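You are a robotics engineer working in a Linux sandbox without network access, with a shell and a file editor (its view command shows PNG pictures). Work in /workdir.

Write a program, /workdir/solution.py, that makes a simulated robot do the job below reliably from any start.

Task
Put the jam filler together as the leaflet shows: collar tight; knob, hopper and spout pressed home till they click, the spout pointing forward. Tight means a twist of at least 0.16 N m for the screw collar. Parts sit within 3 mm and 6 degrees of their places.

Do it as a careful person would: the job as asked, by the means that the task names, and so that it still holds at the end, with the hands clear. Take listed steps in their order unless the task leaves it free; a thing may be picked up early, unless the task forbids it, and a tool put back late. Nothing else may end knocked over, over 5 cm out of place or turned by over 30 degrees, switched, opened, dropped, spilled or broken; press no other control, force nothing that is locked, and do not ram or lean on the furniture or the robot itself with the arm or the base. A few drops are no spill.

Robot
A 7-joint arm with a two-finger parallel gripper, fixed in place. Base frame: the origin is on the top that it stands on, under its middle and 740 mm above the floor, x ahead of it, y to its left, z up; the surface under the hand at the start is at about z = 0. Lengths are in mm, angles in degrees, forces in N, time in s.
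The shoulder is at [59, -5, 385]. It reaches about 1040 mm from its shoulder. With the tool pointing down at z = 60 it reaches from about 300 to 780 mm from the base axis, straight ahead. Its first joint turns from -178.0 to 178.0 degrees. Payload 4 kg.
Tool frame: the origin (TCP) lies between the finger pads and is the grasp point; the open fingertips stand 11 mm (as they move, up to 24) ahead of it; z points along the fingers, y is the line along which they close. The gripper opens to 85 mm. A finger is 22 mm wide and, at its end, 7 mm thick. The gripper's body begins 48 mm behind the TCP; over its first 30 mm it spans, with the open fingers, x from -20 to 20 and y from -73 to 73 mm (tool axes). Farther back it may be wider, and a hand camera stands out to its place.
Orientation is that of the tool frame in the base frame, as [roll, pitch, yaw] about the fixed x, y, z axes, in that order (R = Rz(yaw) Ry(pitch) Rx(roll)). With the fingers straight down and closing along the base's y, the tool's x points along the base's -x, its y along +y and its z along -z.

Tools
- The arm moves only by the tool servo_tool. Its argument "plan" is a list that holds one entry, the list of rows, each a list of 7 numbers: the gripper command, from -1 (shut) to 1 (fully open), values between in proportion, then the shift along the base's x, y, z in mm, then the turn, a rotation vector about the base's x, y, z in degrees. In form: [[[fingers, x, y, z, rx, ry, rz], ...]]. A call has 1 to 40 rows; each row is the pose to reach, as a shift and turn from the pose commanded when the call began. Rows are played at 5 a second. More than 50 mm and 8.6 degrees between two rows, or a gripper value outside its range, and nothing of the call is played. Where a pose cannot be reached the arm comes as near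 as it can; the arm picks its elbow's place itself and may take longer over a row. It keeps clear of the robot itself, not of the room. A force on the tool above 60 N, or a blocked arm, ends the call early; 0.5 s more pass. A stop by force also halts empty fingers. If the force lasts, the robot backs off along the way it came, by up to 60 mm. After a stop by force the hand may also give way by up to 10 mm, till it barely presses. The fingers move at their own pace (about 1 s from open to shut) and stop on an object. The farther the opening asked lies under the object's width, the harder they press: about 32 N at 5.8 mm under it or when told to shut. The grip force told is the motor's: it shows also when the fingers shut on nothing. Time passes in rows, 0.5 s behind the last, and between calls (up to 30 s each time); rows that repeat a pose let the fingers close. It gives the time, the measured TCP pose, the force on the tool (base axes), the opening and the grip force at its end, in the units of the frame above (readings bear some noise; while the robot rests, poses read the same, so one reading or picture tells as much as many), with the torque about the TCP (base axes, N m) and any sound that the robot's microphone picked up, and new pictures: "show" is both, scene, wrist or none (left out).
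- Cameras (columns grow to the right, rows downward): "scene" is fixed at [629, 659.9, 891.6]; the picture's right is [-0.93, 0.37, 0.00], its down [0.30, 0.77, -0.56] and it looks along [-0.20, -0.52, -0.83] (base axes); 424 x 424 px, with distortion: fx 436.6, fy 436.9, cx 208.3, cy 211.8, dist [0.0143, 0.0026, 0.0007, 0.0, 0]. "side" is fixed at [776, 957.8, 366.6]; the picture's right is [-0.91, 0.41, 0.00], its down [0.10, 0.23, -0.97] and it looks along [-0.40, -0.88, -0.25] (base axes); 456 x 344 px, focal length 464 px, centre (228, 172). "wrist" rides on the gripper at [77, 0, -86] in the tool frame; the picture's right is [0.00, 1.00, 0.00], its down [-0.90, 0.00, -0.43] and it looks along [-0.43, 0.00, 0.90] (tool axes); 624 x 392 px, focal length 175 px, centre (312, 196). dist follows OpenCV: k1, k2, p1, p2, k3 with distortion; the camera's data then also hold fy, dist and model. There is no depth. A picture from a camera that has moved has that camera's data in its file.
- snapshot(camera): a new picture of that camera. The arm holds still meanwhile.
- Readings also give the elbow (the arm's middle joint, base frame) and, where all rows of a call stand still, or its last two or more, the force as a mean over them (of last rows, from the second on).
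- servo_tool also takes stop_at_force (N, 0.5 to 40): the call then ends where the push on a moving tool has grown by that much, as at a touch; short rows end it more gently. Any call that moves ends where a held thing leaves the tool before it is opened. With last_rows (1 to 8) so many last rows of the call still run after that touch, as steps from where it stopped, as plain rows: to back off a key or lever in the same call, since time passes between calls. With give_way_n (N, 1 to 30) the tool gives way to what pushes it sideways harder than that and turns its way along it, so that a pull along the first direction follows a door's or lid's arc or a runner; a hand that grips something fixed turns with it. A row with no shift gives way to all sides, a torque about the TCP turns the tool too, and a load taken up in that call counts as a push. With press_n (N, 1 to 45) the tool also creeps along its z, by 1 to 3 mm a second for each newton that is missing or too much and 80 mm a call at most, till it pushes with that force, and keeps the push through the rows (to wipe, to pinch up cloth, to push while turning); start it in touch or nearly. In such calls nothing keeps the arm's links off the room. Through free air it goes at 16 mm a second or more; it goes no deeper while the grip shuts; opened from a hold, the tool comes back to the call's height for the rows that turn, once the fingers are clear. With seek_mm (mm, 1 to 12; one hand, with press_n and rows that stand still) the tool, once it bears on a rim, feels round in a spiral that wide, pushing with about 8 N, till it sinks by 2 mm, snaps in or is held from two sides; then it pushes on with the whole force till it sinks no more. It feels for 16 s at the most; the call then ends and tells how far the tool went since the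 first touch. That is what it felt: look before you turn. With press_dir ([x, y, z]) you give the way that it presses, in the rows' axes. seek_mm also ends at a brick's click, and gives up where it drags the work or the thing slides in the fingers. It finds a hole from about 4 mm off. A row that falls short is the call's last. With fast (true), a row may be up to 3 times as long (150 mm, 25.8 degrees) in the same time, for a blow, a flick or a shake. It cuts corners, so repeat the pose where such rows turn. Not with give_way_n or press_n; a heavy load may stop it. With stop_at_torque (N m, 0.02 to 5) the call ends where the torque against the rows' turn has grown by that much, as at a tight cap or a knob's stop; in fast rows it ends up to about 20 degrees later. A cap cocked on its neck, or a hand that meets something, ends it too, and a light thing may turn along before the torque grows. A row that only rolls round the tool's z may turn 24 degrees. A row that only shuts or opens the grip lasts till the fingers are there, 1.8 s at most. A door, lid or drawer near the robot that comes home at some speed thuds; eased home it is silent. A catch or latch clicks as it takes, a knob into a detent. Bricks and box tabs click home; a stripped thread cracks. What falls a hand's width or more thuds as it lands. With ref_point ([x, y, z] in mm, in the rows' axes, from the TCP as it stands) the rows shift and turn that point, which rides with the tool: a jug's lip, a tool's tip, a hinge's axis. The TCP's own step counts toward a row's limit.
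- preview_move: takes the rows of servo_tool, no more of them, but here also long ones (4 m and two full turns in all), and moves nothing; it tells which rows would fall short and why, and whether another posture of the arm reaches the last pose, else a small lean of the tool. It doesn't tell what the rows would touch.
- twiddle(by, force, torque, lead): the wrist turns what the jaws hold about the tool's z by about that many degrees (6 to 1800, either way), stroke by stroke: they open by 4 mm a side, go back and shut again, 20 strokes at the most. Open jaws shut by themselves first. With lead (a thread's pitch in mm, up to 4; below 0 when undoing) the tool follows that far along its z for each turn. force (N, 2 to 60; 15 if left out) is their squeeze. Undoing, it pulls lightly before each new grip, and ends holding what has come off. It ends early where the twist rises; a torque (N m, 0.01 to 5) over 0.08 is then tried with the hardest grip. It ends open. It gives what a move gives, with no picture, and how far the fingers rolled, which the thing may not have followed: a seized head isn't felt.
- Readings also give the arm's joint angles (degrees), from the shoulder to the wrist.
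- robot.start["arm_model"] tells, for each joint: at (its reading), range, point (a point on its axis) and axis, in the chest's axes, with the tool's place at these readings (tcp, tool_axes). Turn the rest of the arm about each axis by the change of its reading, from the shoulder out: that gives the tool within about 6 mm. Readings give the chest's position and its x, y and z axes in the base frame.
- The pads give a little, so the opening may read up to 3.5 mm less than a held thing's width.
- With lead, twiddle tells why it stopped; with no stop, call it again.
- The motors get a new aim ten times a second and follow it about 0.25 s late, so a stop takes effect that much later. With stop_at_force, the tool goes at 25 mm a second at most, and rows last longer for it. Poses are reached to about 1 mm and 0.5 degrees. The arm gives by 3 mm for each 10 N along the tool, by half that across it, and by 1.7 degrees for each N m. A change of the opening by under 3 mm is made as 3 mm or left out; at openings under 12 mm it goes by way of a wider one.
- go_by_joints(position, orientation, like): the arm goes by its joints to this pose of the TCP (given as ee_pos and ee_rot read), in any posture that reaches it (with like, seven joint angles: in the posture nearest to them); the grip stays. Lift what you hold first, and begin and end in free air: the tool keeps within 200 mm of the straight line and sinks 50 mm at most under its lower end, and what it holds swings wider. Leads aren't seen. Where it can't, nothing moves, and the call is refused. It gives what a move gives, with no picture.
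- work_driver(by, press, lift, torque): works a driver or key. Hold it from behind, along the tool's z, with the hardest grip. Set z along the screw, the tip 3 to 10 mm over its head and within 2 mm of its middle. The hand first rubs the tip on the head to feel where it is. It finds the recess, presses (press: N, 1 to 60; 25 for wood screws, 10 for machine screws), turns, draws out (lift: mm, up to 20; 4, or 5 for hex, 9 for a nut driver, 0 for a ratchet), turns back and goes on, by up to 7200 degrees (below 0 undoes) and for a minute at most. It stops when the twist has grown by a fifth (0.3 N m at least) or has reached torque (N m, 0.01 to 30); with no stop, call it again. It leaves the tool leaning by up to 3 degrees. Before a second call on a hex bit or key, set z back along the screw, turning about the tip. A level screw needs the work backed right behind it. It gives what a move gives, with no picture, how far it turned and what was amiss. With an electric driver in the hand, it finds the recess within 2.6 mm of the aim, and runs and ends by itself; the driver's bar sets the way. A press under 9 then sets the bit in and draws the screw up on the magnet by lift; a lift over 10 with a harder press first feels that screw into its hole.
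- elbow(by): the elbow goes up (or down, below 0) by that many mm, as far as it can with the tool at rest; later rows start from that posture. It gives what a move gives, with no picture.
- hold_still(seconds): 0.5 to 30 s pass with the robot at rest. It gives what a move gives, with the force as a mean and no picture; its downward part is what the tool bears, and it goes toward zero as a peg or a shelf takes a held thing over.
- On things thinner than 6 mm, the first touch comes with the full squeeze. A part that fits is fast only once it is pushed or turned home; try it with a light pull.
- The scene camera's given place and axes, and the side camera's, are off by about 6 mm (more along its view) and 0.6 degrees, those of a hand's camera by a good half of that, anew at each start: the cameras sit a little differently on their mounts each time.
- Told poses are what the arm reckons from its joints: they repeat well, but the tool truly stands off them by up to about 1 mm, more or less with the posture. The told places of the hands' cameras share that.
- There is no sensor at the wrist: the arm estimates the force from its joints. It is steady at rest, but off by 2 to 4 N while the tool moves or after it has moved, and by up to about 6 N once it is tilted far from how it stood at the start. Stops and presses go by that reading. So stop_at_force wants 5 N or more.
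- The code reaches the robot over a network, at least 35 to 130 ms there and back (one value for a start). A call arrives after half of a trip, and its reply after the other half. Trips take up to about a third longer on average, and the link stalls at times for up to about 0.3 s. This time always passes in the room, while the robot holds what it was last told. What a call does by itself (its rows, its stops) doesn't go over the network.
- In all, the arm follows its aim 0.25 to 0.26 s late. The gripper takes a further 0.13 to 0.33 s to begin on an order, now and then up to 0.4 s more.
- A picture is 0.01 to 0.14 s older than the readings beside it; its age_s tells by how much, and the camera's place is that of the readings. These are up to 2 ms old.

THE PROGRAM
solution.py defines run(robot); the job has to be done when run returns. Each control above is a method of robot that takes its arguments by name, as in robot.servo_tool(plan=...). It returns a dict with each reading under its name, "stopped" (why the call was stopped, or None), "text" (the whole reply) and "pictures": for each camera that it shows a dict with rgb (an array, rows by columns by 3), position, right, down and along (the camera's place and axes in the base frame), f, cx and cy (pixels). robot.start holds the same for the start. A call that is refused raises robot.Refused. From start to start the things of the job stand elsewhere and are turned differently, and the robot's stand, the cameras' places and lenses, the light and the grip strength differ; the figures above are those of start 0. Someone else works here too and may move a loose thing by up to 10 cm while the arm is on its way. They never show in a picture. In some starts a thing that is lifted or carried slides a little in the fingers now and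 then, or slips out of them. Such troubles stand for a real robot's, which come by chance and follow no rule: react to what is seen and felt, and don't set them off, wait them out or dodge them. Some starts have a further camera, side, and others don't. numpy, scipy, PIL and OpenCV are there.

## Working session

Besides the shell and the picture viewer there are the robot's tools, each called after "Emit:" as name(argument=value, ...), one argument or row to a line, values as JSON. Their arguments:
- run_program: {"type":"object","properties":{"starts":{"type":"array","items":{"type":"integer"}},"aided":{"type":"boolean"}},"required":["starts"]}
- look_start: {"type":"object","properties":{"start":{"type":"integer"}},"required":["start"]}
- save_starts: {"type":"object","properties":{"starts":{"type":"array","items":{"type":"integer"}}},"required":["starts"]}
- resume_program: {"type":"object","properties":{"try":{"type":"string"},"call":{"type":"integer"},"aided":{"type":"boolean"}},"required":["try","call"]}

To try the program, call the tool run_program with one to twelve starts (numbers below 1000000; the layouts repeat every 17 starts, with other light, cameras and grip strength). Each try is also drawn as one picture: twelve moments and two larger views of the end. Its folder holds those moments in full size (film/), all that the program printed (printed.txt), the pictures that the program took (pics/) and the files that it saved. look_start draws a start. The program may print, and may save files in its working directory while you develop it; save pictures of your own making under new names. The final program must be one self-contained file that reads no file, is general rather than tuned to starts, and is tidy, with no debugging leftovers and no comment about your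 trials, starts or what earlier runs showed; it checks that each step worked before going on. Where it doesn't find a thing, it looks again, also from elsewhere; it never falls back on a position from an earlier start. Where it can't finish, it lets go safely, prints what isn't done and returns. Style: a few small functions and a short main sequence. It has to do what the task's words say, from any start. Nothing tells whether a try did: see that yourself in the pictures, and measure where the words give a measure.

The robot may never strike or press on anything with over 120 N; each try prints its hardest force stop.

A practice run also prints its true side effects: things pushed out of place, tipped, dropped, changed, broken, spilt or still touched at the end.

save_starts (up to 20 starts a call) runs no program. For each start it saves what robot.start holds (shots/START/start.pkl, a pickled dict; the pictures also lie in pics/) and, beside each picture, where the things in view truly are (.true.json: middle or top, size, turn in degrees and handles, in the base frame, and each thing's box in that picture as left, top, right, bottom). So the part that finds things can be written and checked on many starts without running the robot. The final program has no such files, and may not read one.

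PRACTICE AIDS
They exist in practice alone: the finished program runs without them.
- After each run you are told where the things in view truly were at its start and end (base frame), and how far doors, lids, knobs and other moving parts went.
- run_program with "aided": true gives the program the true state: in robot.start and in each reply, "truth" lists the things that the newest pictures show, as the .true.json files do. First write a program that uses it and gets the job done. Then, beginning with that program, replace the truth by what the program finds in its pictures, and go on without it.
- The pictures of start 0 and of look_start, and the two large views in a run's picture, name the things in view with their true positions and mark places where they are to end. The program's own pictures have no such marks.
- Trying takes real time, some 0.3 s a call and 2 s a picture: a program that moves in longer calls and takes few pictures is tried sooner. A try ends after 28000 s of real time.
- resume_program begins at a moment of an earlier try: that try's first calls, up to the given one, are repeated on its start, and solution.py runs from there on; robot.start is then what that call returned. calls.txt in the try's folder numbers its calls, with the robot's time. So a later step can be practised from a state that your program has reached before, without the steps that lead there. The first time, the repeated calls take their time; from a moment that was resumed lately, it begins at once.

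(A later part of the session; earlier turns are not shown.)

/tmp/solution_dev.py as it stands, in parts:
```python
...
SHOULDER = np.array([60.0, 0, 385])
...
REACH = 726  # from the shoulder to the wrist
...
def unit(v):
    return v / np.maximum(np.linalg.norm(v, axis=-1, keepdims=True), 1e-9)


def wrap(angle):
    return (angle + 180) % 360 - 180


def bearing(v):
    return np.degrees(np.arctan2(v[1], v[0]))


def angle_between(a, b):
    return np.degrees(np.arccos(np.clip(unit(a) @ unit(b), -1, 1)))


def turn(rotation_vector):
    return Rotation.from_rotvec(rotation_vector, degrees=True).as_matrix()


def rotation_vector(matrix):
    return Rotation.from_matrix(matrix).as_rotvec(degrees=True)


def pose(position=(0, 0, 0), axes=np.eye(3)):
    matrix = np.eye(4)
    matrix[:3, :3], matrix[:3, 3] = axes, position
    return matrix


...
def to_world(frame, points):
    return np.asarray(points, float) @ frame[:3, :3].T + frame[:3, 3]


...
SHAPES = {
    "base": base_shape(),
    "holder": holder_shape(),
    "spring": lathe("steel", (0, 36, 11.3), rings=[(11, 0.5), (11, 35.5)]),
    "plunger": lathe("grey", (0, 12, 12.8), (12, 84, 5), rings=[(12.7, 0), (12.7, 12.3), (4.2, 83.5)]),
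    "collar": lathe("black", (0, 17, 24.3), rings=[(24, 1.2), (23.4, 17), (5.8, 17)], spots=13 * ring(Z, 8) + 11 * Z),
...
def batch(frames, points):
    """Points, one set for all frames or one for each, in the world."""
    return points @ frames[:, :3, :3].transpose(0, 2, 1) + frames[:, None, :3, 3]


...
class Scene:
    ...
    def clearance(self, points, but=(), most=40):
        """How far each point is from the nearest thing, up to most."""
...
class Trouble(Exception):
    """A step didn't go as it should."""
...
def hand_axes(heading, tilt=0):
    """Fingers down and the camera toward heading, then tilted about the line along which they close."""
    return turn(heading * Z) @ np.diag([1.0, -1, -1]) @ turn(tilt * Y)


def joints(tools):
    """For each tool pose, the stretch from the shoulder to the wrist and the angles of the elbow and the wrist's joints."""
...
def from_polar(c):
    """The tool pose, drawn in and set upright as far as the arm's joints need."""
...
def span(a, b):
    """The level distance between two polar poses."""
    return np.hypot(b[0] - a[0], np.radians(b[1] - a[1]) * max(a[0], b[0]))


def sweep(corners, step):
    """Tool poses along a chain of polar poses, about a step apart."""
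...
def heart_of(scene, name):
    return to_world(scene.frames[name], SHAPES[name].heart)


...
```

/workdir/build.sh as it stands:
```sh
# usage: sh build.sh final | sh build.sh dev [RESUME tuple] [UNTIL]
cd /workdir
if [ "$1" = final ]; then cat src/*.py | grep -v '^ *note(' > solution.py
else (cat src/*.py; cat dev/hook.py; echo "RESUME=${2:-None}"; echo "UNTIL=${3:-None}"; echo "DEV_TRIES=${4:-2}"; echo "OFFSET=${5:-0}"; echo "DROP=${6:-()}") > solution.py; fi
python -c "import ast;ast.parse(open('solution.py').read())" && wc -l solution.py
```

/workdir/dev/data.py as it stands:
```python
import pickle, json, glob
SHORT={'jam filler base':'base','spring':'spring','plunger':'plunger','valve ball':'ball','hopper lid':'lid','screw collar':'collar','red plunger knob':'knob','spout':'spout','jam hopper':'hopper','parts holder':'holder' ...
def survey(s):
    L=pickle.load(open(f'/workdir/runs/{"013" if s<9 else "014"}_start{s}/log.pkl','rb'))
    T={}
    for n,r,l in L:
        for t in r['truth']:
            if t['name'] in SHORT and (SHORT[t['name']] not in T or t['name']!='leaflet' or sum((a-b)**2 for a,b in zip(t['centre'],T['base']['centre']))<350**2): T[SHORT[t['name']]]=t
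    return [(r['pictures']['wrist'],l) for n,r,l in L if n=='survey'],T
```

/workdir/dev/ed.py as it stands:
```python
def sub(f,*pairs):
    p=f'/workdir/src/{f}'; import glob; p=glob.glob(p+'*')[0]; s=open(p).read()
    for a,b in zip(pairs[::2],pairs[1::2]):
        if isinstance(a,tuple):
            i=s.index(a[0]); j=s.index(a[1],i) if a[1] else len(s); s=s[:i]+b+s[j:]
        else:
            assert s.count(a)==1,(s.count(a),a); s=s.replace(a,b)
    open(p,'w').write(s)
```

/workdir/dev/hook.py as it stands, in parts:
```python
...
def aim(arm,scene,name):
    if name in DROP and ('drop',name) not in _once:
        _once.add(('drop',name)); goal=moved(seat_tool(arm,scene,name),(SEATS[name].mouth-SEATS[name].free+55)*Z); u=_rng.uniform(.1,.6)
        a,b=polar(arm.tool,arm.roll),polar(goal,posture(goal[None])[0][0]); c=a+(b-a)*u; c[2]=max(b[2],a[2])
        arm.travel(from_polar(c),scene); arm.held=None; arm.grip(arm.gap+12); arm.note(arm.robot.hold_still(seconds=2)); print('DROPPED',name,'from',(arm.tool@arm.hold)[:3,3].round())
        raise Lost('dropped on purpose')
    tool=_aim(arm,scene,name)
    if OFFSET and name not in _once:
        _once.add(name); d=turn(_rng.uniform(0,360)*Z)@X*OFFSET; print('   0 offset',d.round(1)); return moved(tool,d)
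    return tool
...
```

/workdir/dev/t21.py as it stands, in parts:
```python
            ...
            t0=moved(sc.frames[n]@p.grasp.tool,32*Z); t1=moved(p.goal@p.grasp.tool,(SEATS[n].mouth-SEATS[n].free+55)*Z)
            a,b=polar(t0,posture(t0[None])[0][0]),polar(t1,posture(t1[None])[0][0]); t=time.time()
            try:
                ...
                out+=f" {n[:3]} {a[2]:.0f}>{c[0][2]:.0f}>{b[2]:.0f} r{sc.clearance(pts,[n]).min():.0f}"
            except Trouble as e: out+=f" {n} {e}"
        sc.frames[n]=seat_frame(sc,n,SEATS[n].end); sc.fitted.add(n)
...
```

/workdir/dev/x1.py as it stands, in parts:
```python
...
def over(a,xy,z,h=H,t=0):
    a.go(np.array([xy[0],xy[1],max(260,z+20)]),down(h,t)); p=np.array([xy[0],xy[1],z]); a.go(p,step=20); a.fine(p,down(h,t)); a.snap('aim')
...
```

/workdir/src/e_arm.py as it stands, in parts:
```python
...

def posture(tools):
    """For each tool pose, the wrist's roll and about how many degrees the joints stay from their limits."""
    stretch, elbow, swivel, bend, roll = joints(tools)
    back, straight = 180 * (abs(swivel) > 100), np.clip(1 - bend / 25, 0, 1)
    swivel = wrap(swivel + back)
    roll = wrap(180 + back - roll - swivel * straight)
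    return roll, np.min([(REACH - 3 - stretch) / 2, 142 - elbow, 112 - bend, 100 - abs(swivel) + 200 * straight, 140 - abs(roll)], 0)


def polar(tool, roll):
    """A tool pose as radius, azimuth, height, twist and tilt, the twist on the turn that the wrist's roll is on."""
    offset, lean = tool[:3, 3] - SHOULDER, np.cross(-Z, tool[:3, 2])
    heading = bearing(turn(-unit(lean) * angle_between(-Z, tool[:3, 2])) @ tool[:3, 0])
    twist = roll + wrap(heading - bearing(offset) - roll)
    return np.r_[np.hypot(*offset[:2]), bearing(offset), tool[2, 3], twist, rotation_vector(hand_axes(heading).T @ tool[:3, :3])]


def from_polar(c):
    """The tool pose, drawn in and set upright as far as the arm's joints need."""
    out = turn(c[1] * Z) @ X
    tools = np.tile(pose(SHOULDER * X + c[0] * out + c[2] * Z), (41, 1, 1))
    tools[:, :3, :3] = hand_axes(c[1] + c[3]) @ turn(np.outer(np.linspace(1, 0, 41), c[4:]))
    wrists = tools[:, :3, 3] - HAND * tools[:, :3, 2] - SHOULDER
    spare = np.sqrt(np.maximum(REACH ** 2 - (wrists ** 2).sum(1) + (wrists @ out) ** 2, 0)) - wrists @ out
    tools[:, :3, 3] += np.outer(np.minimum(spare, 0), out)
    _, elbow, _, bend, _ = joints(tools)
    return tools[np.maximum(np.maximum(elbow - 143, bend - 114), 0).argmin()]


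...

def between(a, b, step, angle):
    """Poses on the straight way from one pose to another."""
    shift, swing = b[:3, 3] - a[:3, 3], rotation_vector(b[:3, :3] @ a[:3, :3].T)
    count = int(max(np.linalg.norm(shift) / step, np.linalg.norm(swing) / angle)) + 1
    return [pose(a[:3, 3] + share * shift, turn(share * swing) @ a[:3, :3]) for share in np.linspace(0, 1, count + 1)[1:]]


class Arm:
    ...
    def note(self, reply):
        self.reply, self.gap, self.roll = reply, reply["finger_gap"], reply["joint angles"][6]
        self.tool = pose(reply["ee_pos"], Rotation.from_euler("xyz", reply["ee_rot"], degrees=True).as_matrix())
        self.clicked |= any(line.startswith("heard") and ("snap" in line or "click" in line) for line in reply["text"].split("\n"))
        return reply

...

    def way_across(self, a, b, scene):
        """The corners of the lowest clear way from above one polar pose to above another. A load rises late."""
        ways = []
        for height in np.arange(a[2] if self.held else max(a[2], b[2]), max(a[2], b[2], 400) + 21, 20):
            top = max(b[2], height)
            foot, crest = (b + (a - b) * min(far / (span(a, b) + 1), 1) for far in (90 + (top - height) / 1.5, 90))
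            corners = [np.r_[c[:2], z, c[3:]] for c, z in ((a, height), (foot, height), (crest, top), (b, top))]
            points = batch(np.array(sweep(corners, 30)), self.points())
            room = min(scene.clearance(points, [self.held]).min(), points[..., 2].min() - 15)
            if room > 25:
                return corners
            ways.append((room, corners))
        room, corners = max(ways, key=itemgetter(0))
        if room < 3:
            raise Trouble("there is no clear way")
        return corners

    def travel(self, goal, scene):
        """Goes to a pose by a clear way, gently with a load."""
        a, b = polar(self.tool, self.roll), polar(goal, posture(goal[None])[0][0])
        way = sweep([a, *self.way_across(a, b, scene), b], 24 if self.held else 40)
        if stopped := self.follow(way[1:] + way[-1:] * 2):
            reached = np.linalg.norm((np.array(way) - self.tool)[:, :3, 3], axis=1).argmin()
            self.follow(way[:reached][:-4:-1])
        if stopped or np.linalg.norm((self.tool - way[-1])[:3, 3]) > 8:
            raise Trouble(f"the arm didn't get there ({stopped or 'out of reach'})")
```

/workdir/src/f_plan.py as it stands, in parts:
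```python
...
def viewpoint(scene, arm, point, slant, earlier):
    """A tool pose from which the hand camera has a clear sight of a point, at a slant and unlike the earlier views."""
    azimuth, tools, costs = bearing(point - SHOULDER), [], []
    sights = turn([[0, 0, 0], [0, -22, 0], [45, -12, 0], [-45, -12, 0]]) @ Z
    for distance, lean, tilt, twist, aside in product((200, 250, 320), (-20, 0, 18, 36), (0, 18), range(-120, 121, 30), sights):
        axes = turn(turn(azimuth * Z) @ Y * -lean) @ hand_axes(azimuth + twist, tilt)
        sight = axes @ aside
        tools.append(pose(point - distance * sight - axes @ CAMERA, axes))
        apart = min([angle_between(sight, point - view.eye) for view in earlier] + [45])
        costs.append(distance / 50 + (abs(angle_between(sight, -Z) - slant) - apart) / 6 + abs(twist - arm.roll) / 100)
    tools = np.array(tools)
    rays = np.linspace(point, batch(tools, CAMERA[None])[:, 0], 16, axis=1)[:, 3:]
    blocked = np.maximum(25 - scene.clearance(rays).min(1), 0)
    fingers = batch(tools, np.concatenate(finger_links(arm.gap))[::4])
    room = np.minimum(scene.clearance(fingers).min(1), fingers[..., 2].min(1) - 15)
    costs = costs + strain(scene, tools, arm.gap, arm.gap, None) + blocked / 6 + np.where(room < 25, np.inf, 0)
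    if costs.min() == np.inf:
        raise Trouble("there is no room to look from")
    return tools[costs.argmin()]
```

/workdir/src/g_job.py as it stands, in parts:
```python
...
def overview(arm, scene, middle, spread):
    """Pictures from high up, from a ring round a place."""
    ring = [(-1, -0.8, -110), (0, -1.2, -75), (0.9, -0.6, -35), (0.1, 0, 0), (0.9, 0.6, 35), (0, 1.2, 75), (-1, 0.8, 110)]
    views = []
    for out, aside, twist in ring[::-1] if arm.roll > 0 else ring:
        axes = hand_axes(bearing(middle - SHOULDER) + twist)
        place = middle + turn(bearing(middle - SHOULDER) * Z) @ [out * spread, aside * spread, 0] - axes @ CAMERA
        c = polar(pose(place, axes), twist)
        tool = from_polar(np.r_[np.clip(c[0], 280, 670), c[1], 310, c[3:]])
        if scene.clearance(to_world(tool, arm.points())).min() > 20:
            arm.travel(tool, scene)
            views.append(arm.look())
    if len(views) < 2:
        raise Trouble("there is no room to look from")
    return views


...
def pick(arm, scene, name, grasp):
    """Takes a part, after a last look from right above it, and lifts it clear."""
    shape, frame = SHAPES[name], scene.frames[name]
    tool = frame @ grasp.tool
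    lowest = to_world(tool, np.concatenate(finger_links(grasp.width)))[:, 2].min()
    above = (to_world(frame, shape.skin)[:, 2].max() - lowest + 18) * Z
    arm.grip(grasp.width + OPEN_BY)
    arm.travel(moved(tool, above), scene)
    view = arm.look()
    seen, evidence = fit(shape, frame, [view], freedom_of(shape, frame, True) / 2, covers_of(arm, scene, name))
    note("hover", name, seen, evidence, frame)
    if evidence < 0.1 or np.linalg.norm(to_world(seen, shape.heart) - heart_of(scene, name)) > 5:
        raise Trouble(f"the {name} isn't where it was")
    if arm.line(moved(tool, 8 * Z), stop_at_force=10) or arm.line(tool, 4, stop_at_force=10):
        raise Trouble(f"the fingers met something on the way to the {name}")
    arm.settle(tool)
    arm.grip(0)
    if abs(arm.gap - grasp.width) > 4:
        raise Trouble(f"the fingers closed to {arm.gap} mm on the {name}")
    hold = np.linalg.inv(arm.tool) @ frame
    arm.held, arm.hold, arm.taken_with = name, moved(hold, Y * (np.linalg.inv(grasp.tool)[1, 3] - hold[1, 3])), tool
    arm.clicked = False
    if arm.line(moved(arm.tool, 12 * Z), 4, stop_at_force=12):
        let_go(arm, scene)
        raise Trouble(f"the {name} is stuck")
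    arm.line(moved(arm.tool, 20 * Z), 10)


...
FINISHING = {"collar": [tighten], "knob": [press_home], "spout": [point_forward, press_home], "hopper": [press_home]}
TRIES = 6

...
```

```bash
cd /workdir && cat > /tmp/e3.py <<'EOF'
exec(open('/workdir/dev/ed.py').read())
sub('e_',
('def posture(tools):', 'def from_polar'),
'''def posture(tools):
    """For each tool pose, the hand's twist and about how many degrees the joints stay from their limits."""
    stretch, elbow, swivel, bend, roll = joints(tools)
    twist, straight = wrap(180 - roll - swivel), np.clip(1 - bend / 25, 0, 1)
    swivel = wrap(swivel + 180 * (abs(swivel) > 100)) * (1 - straight)
    return twist, np.min([(REACH - 3 - stretch) / 2, 142 - elbow, 112 - bend, 100 - abs(swivel), 140 - abs(twist + swivel),
                          155 - abs(twist)], 0)


def overbent(tools):
    """For each tool pose, by how much the elbow or the wrist would be bent too far."""
    _, elbow, _, bend, _ = joints(tools)
    return np.maximum(np.maximum(elbow - 143, bend - 114), 0)


def polar(tool, near=0):
    """A tool pose as radius, azimuth, height, twist and tilt, with the twist near a given one."""
    offset, lean = tool[:3, 3] - SHOULDER, np.cross(-Z, tool[:3, 2])
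    heading = bearing(turn(-unit(lean) * angle_between(-Z, tool[:3, 2])) @ tool[:3, 0])
    twist = near + wrap(heading - bearing(offset) - near)
    return np.r_[np.hypot(*offset[:2]), bearing(offset), tool[2, 3], twist, rotation_vector(hand_axes(heading).T @ tool[:3, :3])]


''',
'''    _, elbow, _, bend, _ = joints(tools)
    return tools[np.maximum(np.maximum(elbow - 143, bend - 114), 0).argmin()]
''','''    return tools[overbent(tools).argmin()]
''',
'def between(a, b, step, angle):',
'''def way_across(a, b, low, top):
    """Corners from above one polar pose, at a low height, to above another, at the top height.

    The hand goes upright in between, as a tilt that circled round the forearm would wind the wrist over.
    """
    foot, crest = (b + (a - b) * min(far / (span(a, b) + 1), 1) for far in (90 + (top - low) / 1.5, 90))
    short = span(a, b) < 40 and np.linalg.norm((a - b)[3:]) < 25
    corners = (a, low, True), (a, low, short), (foot, low, short), (crest, top, short), (b, top, short), (b, top, True)
    return [np.r_[c[:2], height, c[3], c[4:] * tilted] for c, height, tilted in corners]


def between(a, b, step, angle):''',
'''        self.reply, self.gap, self.roll = reply, reply["finger_gap"], reply["joint angles"][6]
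''','''        self.reply, self.gap, self.twist = reply, reply["finger_gap"], sum(reply["joint angles"][4::2])
''',
('    def way_across(self, a, b, scene):', '''        if stopped := self.follow'''),
'''    def clear_way(self, ways, scene):
        """The first of some ways, given by their corners, that is clear; else the clearest."""
        rooms = []
        for corners in ways:
            tools = np.array(sweep(corners, 30))
            points = batch(tools, self.points())
            room = min(scene.clearance(points, [self.held]).min(), points[..., 2].min() - 15, 25 - overbent(tools).max())
            if room == 25:
                return corners
            rooms.append((room, corners))
        room, corners = max(rooms, key=itemgetter(0))
        if room < 3:
            raise Trouble("there is no clear way")
        return corners

    def travel(self, goal, scene):
        """Goes to a pose by the lowest clear way. A load is carried gently and stays low till it is near."""
        a, b = polar(self.tool, self.twist), polar(goal)
        corners = self.clear_way((way_across(a, b, top, top) for top in np.arange(max(a[2], b[2]), max(a[2], b[2], 400) + 21, 20)), scene)
        if self.held:
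            top = corners[-1][2]
            corners = self.clear_way((way_across(a, b, low, top) for low in [*np.arange(a[2], top, 20), top]), scene)
        way = sweep([a, *corners, b], 24 if self.held else 40)
''')
sub('g_',
'ring[::-1] if arm.roll > 0','ring[::-1] if arm.twist > 0',
'''        c = polar(pose(place, axes), twist)
        tool = from_polar(np.r_[np.clip(c[0], 280, 670), c[1], 310, c[3:]])
''','''        tool = from_polar(np.clip(polar(pose(place, axes), twist), [280, -180, 310, -140, 0, 0, 0], [670, 180, 310, 140, 0, 0, 0]))
''',
'''np.linalg.norm(to_world(seen, shape.heart) - heart_of(scene, name)) > 5:''',
'''np.linalg.norm(np.cross(to_world(seen, shape.heart) - heart, unit(heart - view.eye))) > 4.5:''',
'''    shape, frame = SHAPES[name], scene.frames[name]
    tool = frame @ grasp.tool
''','''    shape, frame, heart = SHAPES[name], scene.frames[name], heart_of(scene, name)
    tool = frame @ grasp.tool
''',
'TRIES = 6','TRIES = 10')
sub('f_','abs(twist - arm.roll)','abs(twist - arm.twist)')
EOF
python /tmp/e3.py; sed -i 's/polar(arm.tool,arm.roll),polar(goal,posture(goal\[None\])\[0\]\[0\])/polar(arm.tool,arm.twist),polar(goal)/' dev/hook.py
python - <<'EOF'
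s=open('/workdir/dev/t21.py').read()
i=s.index("            a,b=polar(t0"); j=s.index("            except Trouble")
s=s[:i]+'''            arm.tool=t0; arm.twist=0; got=[]
            def fake(w): got.append(np.array(w)); arm.tool=w[-1]
            arm.follow=fake; t=time.time()
            try:
                arm.travel(t1,sc); w=got[0]; pts=batch(w,arm.points()); far=np.linalg.norm((w-t0)[:,:2,3],axis=1)>15
                out+=f" {n[:3]} {t0[2,3]:.0f}>{w[far][0,2,3]:.0f}>{w[:,2,3].max():.0f} r{sc.clearance(pts[far],[n]).min():.0f} n{len(w)} {time.time()-t:.0f}s"
'''+s[j:]
open('/workdir/dev/t21.py','w').write(s)
EOF
(python dev/t21.py "range(0,17,2)" & python dev/t21.py "range(1,17,2)"; wait) 2>&1 | sort -n | cut -d']' -f2; (python dev/t19.py "range(0,17,2)" & python dev/t19.py "range(1,17,2)"; wait) 2>&1 | sort -n
```

```text
 spr 79>99>207 r40 n32 0s plu 117>202>245 r40 n17 0s col 61>81>236 r40 n19 0s kno 69>131>257 r40 n17 0s spo 65>252>252 r17 n45 0s bal 61>81>150 r26 n16 0s hop 144>257>257 r17 n25 0s lid 73>93>241 r31 n17 0s
 spr 79>135>207 r40 n14 0s plu 117>173>245 r40 n13 0s col 61>120>236 r40 n15 0s kno 69>131>257 r40 n15 0s spo 60>252>252 r14 n54 1s bal 59>79>188 r29 n30 0s lid 73>93>241 r31 n21 0s
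 spr 79>99>207 r40 n20 0s plu 117>168>245 r40 n19 0s col 61>120>236 r40 n20 0s kno 69>89>257 r40 n17 0s spo 60>252>252 r17 n48 0s bal 61>241>250 r26 n28 0s hop 144>257>257 r17 n29 0s lid 73>135>241 r27 n15 0s
 spr 79>164>207 r40 n22 0s plu 117>137>245 r40 n28 0s col 61>221>236 r37 n23 0s kno 68>88>256 r40 n22 0s bal 61>170>170 r26 n27 0s hop 144>257>257 r17 n22 0s lid 73>150>241 r26 n16 0s
 spr 79>130>207 r40 n19 0s plu 117>224>245 r40 n18 0s col 61>120>236 r40 n17 0s kno 69>126>257 r40 n18 0s spo 62>254>254 r17 n54 1s bal 61>81>150 r26 n17 0s hop 144>257>257 r17 n21 0s lid 73>93>241 r32 n18 0s
 spr 79>99>207 r30 n18 0s plu 117>137>245 r34 n15 0s col 61>116>236 r40 n21 0s kno 69>89>257 r40 n22 0s bal 61>230>230 r26 n28 0s hop 144>163>317 r17 n24 0s lid 73>93>261 r31 n18 0s
 spr 79>130>207 r40 n20 0s plu 117>173>245 r40 n17 0s col 61>170>236 r40 n22 0s kno 69>89>257 r40 n37 0s spo 59>252>252 r17 n49 1s bal 61>116>150 r26 n14 0s hop 144>257>257 r17 n28 0s lid 73>93>241 r31 n18 0s
 spr 79>207>207 r40 n27 0s plu 117>224>245 r40 n12 0s col 61>81>236 r40 n17 0s kno 69>126>257 r40 n16 0s spo 62>82>231 r17 n35 0s bal 61>141>210 r21 n25 0s lid 73>93>241 r27 n23 0s
 spr 79>99>207 r40 n15 0s plu 117>168>245 r40 n19 0s col 61>148>236 r40 n15 0s kno 69>89>257 r40 n20 0s spo 60>100>233 r17 n37 0s bal 61>161>190 r21 n31 0s lid 73>93>241 r31 n21 0s
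 spr 79>99>207 r40 n21 0s plu 117>137>245 r40 n18 0s col 61>81>236 r40 n18 0s kno 69>107>257 r40 n17 0s bal 61>141>210 r22 n19 0s lid 73>93>241 r31 n18 0s
 spr 79>135>207 r40 n15 0s plu 117>173>245 r40 n13 0s col 61>214>236 r40 n21 0s kno 69>131>257 r40 n17 0s spo 61>101>233 r17 n32 0s bal 61>81>190 r19 n28 0s lid 73>120>241 r31 n25 0s
 spr 79>135>207 r40 n15 0s plu 117>137>245 r35 n17 0s col 59>254>254 r40 n32 0s kno 69>131>257 r40 n15 0s spo 57>256>256 r17 n53 1s bal 61>134>150 r26 n11 0s hop 144>257>257 r17 n28 0s lid 73>93>241 r30 n16 0s
 spr 79>99>207 r40 n16 0s plu 117>173>245 r40 n13 0s col 61>120>236 r40 n19 0s kno 69>131>257 r40 n16 0s bal 61>99>190 r21 n22 0s lid 73>93>241 r31 n22 0s
 spr 79>142>207 r33 n16 0s plu 117>180>245 r40 n14 0s col 61>81>236 r40 n19 0s kno 69>126>257 r40 n17 0s bal 61>81>150 r26 n19 0s hop 144>257>257 r17 n22 0s lid 73>133>241 r25 n18 0s
 spr 79>99>207 r40 n19 0s plu 117>157>245 r40 n20 0s col 61>133>236 r40 n27 0s kno 69>131>257 r40 n15 0s bal 61>170>170 r22 n24 0s hop 144>257>257 r17 n30 0s lid 73>93>241 r29 n29 0s
 spr 79>117>207 r40 n14 0s plu 117>137>245 r40 n16 0s col 61>120>236 r40 n15 0s kno 69>109>257 r38 n23 0s bal 61>161>230 r21 n24 0s lid 73>188>241 r30 n15 0s
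 spr 79>135>207 r40 n17 0s plu 117>155>245 r40 n14 0s col 61>120>236 r40 n19 0s kno 69>89>257 r37 n26 0s spo 61>254>254 r17 n46 0s bal 61>81>150 r26 n33 0s lid 73>169>241 r26 n18 0s
0: SEAT cost 22.9 rank 7.0 w23 tip [ 0. 22.] tilts 28,52 cam up spin 0 2s
1: SEAT cost 14.5 rank 3.2 w20 tip [-3.1 22.3] tilts 32,52 cam down spin 0 2s
2: SEAT cost 14.5 rank 3.6 w23 tip [-3.6 22.3] tilts 36,52 cam down spin 0 1s
3: aside cost 45.2 rank 7.0 w20 tip [-2.5 22.8] tilts 26,27 cam up spin -45 (direct None); SEAT cost 13.5 rank 2.0 w23 tip [-4.7 21.3] tilts 38,52 cam down spin 0 18s
4: SEAT cost 20.5 rank 7.6 w23 tip [-1.2 24.1] tilts 25,52 cam down spin 15 0s
5: aside cost 27.0 rank 2.5 w14 tip [-6.  3.] tilts 8,7 cam up spin -26 (direct None); SEAT cost 19.6 rank 5.6 w23 tip [-2.4 23.2] tilts 38,52 cam down spin 45 23s
6: SEAT cost 14.7 rank 3.6 w23 tip [-3.6 22.3] tilts 33,52 cam down spin 0 1s
7: SEAT cost 16.7 rank 5.4 w23 tip [-1.2 21.1] tilts 35,52 cam up spin 0 0s
8: SEAT cost 14.2 rank 3.2 w23 tip [-0.9 18.8] tilts 50,37 cam up spin 0 1s
9: NONE None 12s
10: SEAT cost 15.5 rank 5.6 w23 tip [-2.4 23.2] tilts 31,52 cam up spin 0 0s
11: SEAT cost 15.3 rank 4.2 w23 tip [ 0. 20.] tilts 54,30 cam down spin 0 1s
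12: aside cost 31.3 rank 7.2 w20 tip [-1.3 19.6] tilts 15,27 cam up spin -15 (direct None); SEAT cost 12.3 rank 1.6 w23 tip [-4.8 21.3] tilts 38,52 cam up spin 0 19s
13: NONE hopper 11s
14: aside cost 26.2 rank 4.0 w14 tip [-3.  3.] tilts 13,7 cam up spin 132 (direct None); SEAT cost 15.8 rank 4.6 w23 tip [-1.1 20.9] tilts 45,45 cam up spin 0 17s
15: aside cost 31.6 rank 2.4 w20 tip [-3.6 18.3] tilts 26,32 cam up spin -15 (direct None); SEAT cost 12.1 rank 1.8 w23 tip [-3.7 20.2] tilts 53,38 cam up spin 0 13s
16: SEAT cost 20.8 rank 6.6 w23 tip [ 0. 22.] tilts 40,45 cam up spin 0 0s
```

```bash
cd /workdir && sh build.sh dev None None 10
```

```text
1633 solution.py
```

Emit:
run_program(
  starts=[0,2,16,13,18,20,21,22],
  aided=true,
)

```text
start 0: the program ran to its end; ended at 769 s after 358 calls; force stops 0; side effects: none; picture: runs/027_start0/film.png
truly, at the start (base frame, mm): jam filler base middle [541.0, 83.0, 53.0], turned -134.0 degrees; spring middle [343.0, -83.0, 18.0], turned 155.0 degrees; plunger middle [571.0, -39.0, 42.0], turned -93.0 degrees; valve ball middle [359.0, 173.0, 9.0], turned 83.0 degrees; hopper lid middle [444.0, 287.0, 17.0], turned 15.0 degrees; screw collar middle [409.0, -177.0, 9.0], turned 79.0 degrees; red plunger knob middle [351.0, 31.0, 14.0], turned -23.0 degrees; spout middle [642.0, 298.0, 7.0], turned 30.0 degrees; jam hopper middle [730.0, 144.0, 60.0], turned 57.0 degrees; parts holder middle [642.0, 209.0, 13.0], turned -137.0 degrees
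truly, at the end (base frame, mm): jam filler base middle [541.0, 83.0, 53.0], turned -134.0 degrees; spring middle [523.0, 67.0, 63.0], turned 179.0 degrees; plunger middle [524.0, 66.0, 123.0], turned -96.0 degrees; valve ball middle [578.0, 124.0, 35.0], turned 9.0 degrees; hopper lid middle [579.0, 124.0, 155.0], turned 11.0 degrees; screw collar middle [524.0, 65.0, 102.0], turned 79.0 degrees; red plunger knob middle [524.0, 66.0, 167.0], turned -19.0 degrees; spout middle [471.0, 49.0, 74.0], turned -133.0 degrees; jam hopper middle [579.0, 123.0, 95.0], turned 29.0 degrees; parts holder middle [642.0, 209.0, 13.0], turned -138.0 degrees; leaflet middle [698.0, -130.0, 133.0], turned -137.0 degrees; gingerbread chimney middle [318.0, -149.0, 20.0], turned -135.0 degrees
spout: the spout left the fingers
The jam filler is put together.

start 2: the program ran to its end; ended at 657 s after 315 calls; force stops 0; side effects: none; picture: runs/027_start2/film.png
truly, at the start (base frame, mm): jam filler base middle [512.0, 37.0, 53.0], turned -133.0 degrees; spring middle [399.0, 178.0, 18.0], turned -157.0 degrees; plunger middle [340.0, -16.0, 42.0], turned -50.0 degrees; valve ball middle [430.0, -96.0, 9.0], turned 115.0 degrees; hopper lid middle [470.0, 218.0, 17.0], turned 45.0 degrees; screw collar middle [373.0, 107.0, 9.0], turned 21.0 degrees; red plunger knob middle [318.0, -84.0, 14.0], turned 166.0 degrees; spout middle [509.0, 317.0, 7.0], turned -57.0 degrees; jam hopper middle [696.0, 136.0, 60.0], turned 45.0 degrees; parts holder middle [643.0, 188.0, 13.0], turned -135.0 degrees; leaflet middle [626.0, -175.0, 133.0], turned -135.0 degrees
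truly, at the end (base frame, mm): jam filler base middle [512.0, 37.0, 53.0], turned -133.0 degrees; spring middle [495.0, 20.0, 63.0], turned -162.0 degrees; plunger middle [495.0, 19.0, 123.0], turned -48.0 degrees; valve ball middle [550.0, 78.0, 35.0], turned 120.0 degrees; hopper lid middle [550.0, 78.0, 155.0], turned 46.0 degrees; screw collar middle [495.0, 19.0, 102.0], turned 25.0 degrees; red plunger knob middle [495.0, 19.0, 167.0], turned 172.0 degrees; spout middle [443.0, 1.0, 74.0], turned -131.0 degrees; jam hopper middle [550.0, 77.0, 95.0], turned 30.0 degrees; parts holder middle [642.0, 188.0, 13.0], turned -135.0 degrees; leaflet middle [626.0, -175.0, 133.0], turned -135.0 degrees
The jam filler is put together.

start 16: the program ran to its end; ended at 818 s after 415 calls; force stops 0; side effects: none; picture: runs/027_start16/film.png
truly, at the start (base frame, mm): jam filler base middle [344.0, 554.0, 53.0], turned -93.0 degrees; spring middle [440.0, 426.0, 18.0], turned -52.0 degrees; plunger middle [186.0, 474.0, 42.0], turned 86.0 degrees; valve ball middle [193.0, 680.0, 9.0], turned -146.0 degrees; hopper lid middle [207.0, 580.0, 17.0], turned 97.0 degrees; screw collar middle [243.0, 398.0, 9.0], turned 23.0 degrees; red plunger knob middle [117.0, 682.0, 14.0], turned -10.0 degrees; spout middle [193.0, 811.0, 7.0], turned -65.0 degrees; jam hopper middle [414.0, 763.0, 60.0], turned 97.0 degrees; gingerbread roof middle [215.0, 234.0, 10.0], turned -90.0 degrees
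truly, at the end (base frame, mm): jam filler base middle [344.0, 554.0, 53.0], turned -93.0 degrees; spring middle [343.0, 531.0, 63.0], turned -37.0 degrees; plunger middle [343.0, 529.0, 123.0], turned 82.0 degrees; valve ball middle [347.0, 610.0, 35.0], turned 170.0 degrees; hopper lid middle [346.0, 610.0, 155.0], turned 102.0 degrees; screw collar middle [343.0, 529.0, 102.0], turned 27.0 degrees; red plunger knob middle [343.0, 529.0, 167.0], turned -12.0 degrees; spout middle [314.0, 482.0, 74.0], turned -91.0 degrees; jam hopper middle [347.0, 609.0, 95.0], turned -22.0 degrees; leaflet middle [587.0, 518.0, 133.0], turned -89.0 degrees; parts holder middle [339.0, 754.0, 13.0], turned -83.0 degrees; gingerbread chimney middle [330.0, 270.0, 20.0], turned -90.0 degrees
spring: the spring isn't where it was
The jam filler is put together.

start 13: the program ran to its end; ended at 859 s after 380 calls; force stops 0; side effects: ginger back was pushed out of place; picture: runs/027_start13/film.png
truly, at the start (base frame, mm): jam filler base middle [315.0, 483.0, 53.0], turned -88.0 degrees; spring middle [425.0, 390.0, 18.0], turned -97.0 degrees; plunger middle [437.0, 441.0, 42.0], turned 144.0 degrees; valve ball middle [134.0, 656.0, 9.0], turned 82.0 degrees; hopper lid middle [156.0, 409.0, 17.0], turned 28.0 degrees; screw collar middle [179.0, 287.0, 9.0], turned -150.0 degrees; red plunger knob middle [344.0, 272.0, 14.0], turned -49.0 degrees; spout middle [393.0, 733.0, -13.0], turned 171.0 degrees; jam hopper middle [390.0, 655.0, 60.0], turned 90.0 degrees; window gable middle [448.0, 55.0, 62.0], turned -90.0 degrees; door gable middle [406.0, 55.0, 62.0], turned -90.0 degrees; leaflet middle [575.0, 456.0, 133.0], turned -90.0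 degrees; gingerbread chimney middle [330.0, 170.0, 20.0], turned -90.0 degrees; gingerbread wall middle [364.0, 55.0, 40.0], turned -90.0 degrees; gingerbread wall middle [322.0, 55.0, 40.0], turned -90.0 degrees; biscuit rack middle [385.0, 55.0, 10.0], turned -90.0 degrees
truly, at the end (base frame, mm): jam filler base middle [315.0, 483.0, 53.0], turned -88.0 degrees; spring middle [317.0, 459.0, 63.0], turned -112.0 degrees; plunger middle [316.0, 458.0, 123.0], turned 149.0 degrees; hopper lid middle [314.0, 538.0, 155.0], turned 21.0 degrees; screw collar middle [315.0, 458.0, 102.0], turned -157.0 degrees; red plunger knob middle [316.0, 458.0, 167.0], turned -43.0 degrees; spout middle [291.0, 408.0, 74.0], turned -87.0 degrees; jam hopper middle [313.0, 538.0, 95.0], turned -91.0 degrees; parts holder middle [314.0, 654.0, 13.0], turned -91.0 degrees; leaflet middle [575.0, 456.0, 133.0], turned -90.0 degrees; gingerbread chimney middle [330.0, 170.0, 20.0], turned -90.0 degrees
The jam filler is put together.

start 18: the program ran to its end; ended at 1029 s after 500 calls; force stops 0; side effects: none; picture: runs/027_start18/film.png
truly, at the start (base frame, mm): jam filler base middle [322.0, 559.0, 53.0], turned -91.0 degrees; spring middle [174.0, 517.0, 18.0], turned -69.0 degrees; plunger middle [416.0, 418.0, 42.0], turned -174.0 degrees; valve ball middle [270.0, 847.0, 9.0], turned -32.0 degrees; hopper lid middle [91.0, 672.0, 17.0], turned -10.0 degrees; screw collar middle [196.0, 424.0, 9.0], turned -17.0 degrees; red plunger knob middle [322.0, 370.0, 14.0], turned -33.0 degrees; spout middle [211.0, 731.0, 13.0], turned -114.0 degrees; jam hopper middle [362.0, 739.0, 60.0], turned 79.0 degrees; door gable middle [406.0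, 155.0, 62.0], turned -90.0 degrees; gingerbread chimney middle [330.0, 270.0, 20.0], turned -90.0 degrees; gingerbread wall middle [322.0, 155.0, 40.0], turned -90.0 degrees; gingerbread wall middle [364.0, 155.0, 40.0], turned -90.0 degrees; window gable middle [448.0, 155.0, 62.0], turned -90.0 degrees; biscuit rack middle [385.0, 155.0, 10.0], turned -90.0 degrees; gingerbread roof middle [215.0, 234.0, 10.0], turned -90.0 degrees
truly, at the end (base frame, mm): jam filler base middle [322.0, 559.0, 53.0], turned -91.0 degrees; spring middle [322.0, 535.0, 63.0], turned -82.0 degrees; plunger middle [322.0, 534.0, 123.0], turned -9.0 degrees; valve ball middle [321.0, 614.0, 35.0], turned -102.0 degrees; hopper lid middle [322.0, 614.0, 155.0], turned -5.0 degrees; screw collar middle [322.0, 534.0, 102.0], turned -14.0 degrees; red plunger knob middle [322.0, 534.0, 167.0], turned -36.0 degrees; spout middle [295.0, 486.0, 74.0], turned -91.0 degrees; jam hopper middle [323.0, 614.0, 95.0], turned -26.0 degrees; leaflet middle [578.0, 493.0, 133.0], turned -90.0 degrees; parts holder middle [289.0, 753.0, 13.0], turned -101.0 degrees; gingerbread chimney middle [330.0, 270.0, 20.0], turned -90.0 degrees; gingerbread roof middle [215.0, 234.0, 10.0], turned -90.0 degrees
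plunger: the plunger left the fingers
plunger: the plunger wasn't found
The jam filler is put together.

start 20: the program ran to its end; ended at 1141 s after 440 calls; force stops 0; side effects: none; picture: runs/027_start20/film.png
truly, at the start (base frame, mm): jam filler base middle [321.0, -352.0, 53.0], turned -177.0 degrees; spring middle [287.0, -238.0, 18.0], turned 162.0 degrees; plunger middle [127.0, -281.0, 42.0], turned -139.0 degrees; valve ball middle [568.0, -302.0, 9.0], turned -67.0 degrees; hopper lid middle [391.0, -195.0, 17.0], turned 171.0 degrees; screw collar middle [183.0, -173.0, 9.0], turned -147.0 degrees; red plunger knob middle [271.0, -141.0, 14.0], turned 4.0 degrees; spout middle [318.0, -440.0, 12.0], turned -91.0 degrees; jam hopper middle [505.0, -390.0, 60.0], turned 0.0 degrees; leaflet middle [318.0, -586.0, 133.0], turned -179.0 degrees; gingerbread chimney middle [20.0, -330.0, 20.0], turned 180.0 degrees; window gable middle [-95.0, -448.0, 62.0], turned 180.0 degrees; door gable middle [-95.0, -406.0, 62.0], turned 180.0 degrees; gingerbread wall middle [-95.0, -364.0, 40.0], turned 180.0 degrees; biscuit rack middle [-95.0, -385.0, 10.0], turned 180.0 degrees; gingerbread wall middle [-95.0, -322.0, 40.0], turned 180.0 degrees
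truly, at the end (base frame, mm): jam filler base middle [321.0, -352.0, 53.0], turned -177.0 degrees; spring middle [297.0, -352.0, 63.0], turned 144.0 degrees; plunger middle [296.0, -353.0, 123.0], turned -118.0 degrees; valve ball middle [377.0, -348.0, 35.0], turned -23.0 degrees; hopper lid middle [377.0, -349.0, 155.0], turned 175.0 degrees; screw collar middle [296.0, -353.0, 102.0], turned -160.0 degrees; red plunger knob middle [296.0, -353.0, 167.0], turned 3.0 degrees; spout middle [246.0, -330.0, 74.0], turned -174.0 degrees; jam hopper middle [376.0, -348.0, 95.0], turned 1.0 degrees; leaflet middle [318.0, -586.0, 133.0], turned -179.0 degrees; parts holder middle [505.0, -315.0, 13.0], turned 180.0 degrees; gingerbread chimney middle [20.0, -330.0, 20.0], turned 180.0 degrees
spout: the arm didn't get there (out of reach)
spout: the arm didn't get there (out of reach)
spout: the arm didn't get there (out of reach)
spout: the arm didn't get there (out of reach)
spout: the arm didn't get there (out of reach)
spout: the arm didn't get there (out of reach)
spout: the arm didn't get there (out of reach)
spout: the arm didn't get there (out of reach)
The jam filler is put together.

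start 21: the program ran to its end; ended at 763 s after 343 calls; force stops 0; side effects: none; picture: runs/027_start21/film.png
truly, at the start (base frame, mm): jam filler base middle [576.0, 95.0, 53.0], turned -135.0 degrees; spring middle [413.0, 17.0, 18.0], turned -105.0 degrees; plunger middle [624.0, -8.0, 42.0], turned 25.0 degrees; valve ball middle [619.0, 377.0, 9.0], turned -75.0 degrees; hopper lid middle [491.0, 352.0, 17.0], turned 144.0 degrees; screw collar middle [472.0, 203.0, 9.0], turned 3.0 degrees; red plunger knob middle [378.0, 122.0, 14.0], turned -25.0 degrees; spout middle [589.0, 263.0, 7.0], turned 12.0 degrees; jam hopper middle [739.0, 187.0, 60.0], turned 45.0 degrees; parts holder middle [686.0, 240.0, 13.0], turned -135.0 degrees; leaflet middle [747.0, -75.0, 133.0], turned -136.0 degrees
truly, at the end (base frame, mm): jam filler base middle [576.0, 95.0, 53.0], turned -135.0 degrees; spring middle [557.0, 79.0, 63.0], turned -84.0 degrees; plunger middle [558.0, 78.0, 123.0], turned 20.0 degrees; valve ball middle [614.0, 134.0, 35.0], turned -78.0 degrees; hopper lid middle [616.0, 135.0, 155.0], turned 140.0 degrees; screw collar middle [558.0, 78.0, 102.0], turned 8.0 degrees; red plunger knob middle [558.0, 78.0, 167.0], turned -25.0 degrees; spout middle [506.0, 63.0, 74.0], turned -137.0 degrees; jam hopper middle [615.0, 134.0, 95.0], turned 34.0 degrees; parts holder middle [685.0, 240.0, 13.0], turned -135.0 degrees; leaflet middle [747.0, -75.0, 133.0], turned -136.0 degrees; gingerbread chimney middle [354.0, -113.0, 20.0], turned -135.0 degrees
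The jam filler is put together.

start 22: the program ran to its end; ended at 818 s after 388 calls; force stops 0; side effects: none; picture: runs/027_start22/film.png
truly, at the start (base frame, mm): jam filler base middle [548.0, 106.0, 53.0], turned 44.0 degrees; spring middle [479.0, -49.0, 18.0], turned 23.0 degrees; plunger middle [392.0, 49.0, 42.0], turned 44.0 degrees; valve ball middle [545.0, 347.0, 9.0], turned -167.0 degrees; hopper lid middle [440.0, 273.0, 17.0], turned 112.0 degrees; screw collar middle [565.0, -49.0, 9.0], turned 122.0 degrees; red plunger knob middle [411.0, -144.0, 14.0], turned -27.0 degrees; spout middle [676.0, 44.0, 7.0], turned 44.0 degrees; jam hopper middle [761.0, 176.0, 60.0], turned 34.0 degrees; window gable middle [356.0, -278.0, 62.0], turned -135.0 degrees; door gable middle [326.0, -248.0, 62.0], turned -135.0 degrees; gingerbread wall middle [296.0, -219.0, 40.0], turned -135.0 degrees; biscuit rack middle [311.0, -233.0, 10.0], turned -135.0 degrees; gingerbread wall middle [267.0, -189.0, 40.0], turned -135.0 degrees; gingerbread chimney middle [354.0, -113.0, 20.0], turned -135.0 degrees; leaflet middle [282.0, -544.0, 133.0], turned -135.0 degrees
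truly, at the end (base frame, mm): jam filler base middle [548.0, 106.0, 53.0], turned 44.0 degrees; plunger middle [566.0, 124.0, 123.0], turned 45.0 degrees; valve ball middle [509.0, 68.0, 35.0], turned 176.0 degrees; hopper lid middle [508.0, 68.0, 155.0], turned 120.0 degrees; screw collar middle [566.0, 124.0, 102.0], turned 118.0 degrees; red plunger knob middle [566.0, 124.0, 167.0], turned -25.0 degrees; spout middle [618.0, 138.0, 74.0], turned 43.0 degrees; jam hopper middle [509.0, 68.0, 95.0], turned 35.0 degrees; gingerbread chimney middle [354.0, -113.0, 20.0], turned -135.0 degrees; parts holder middle [718.0, 239.0, 13.0], turned -146.0 degrees; gingerbread roof middle [247.0, -57.0, 10.0], turned -135.0 degrees; leaflet middle [720.0, -105.0, 133.0], turned -135.0 degrees; gingerbread wall middle [267.0, -189.0, 40.0], turned -135.0 degrees
The jam filler is put together.
```

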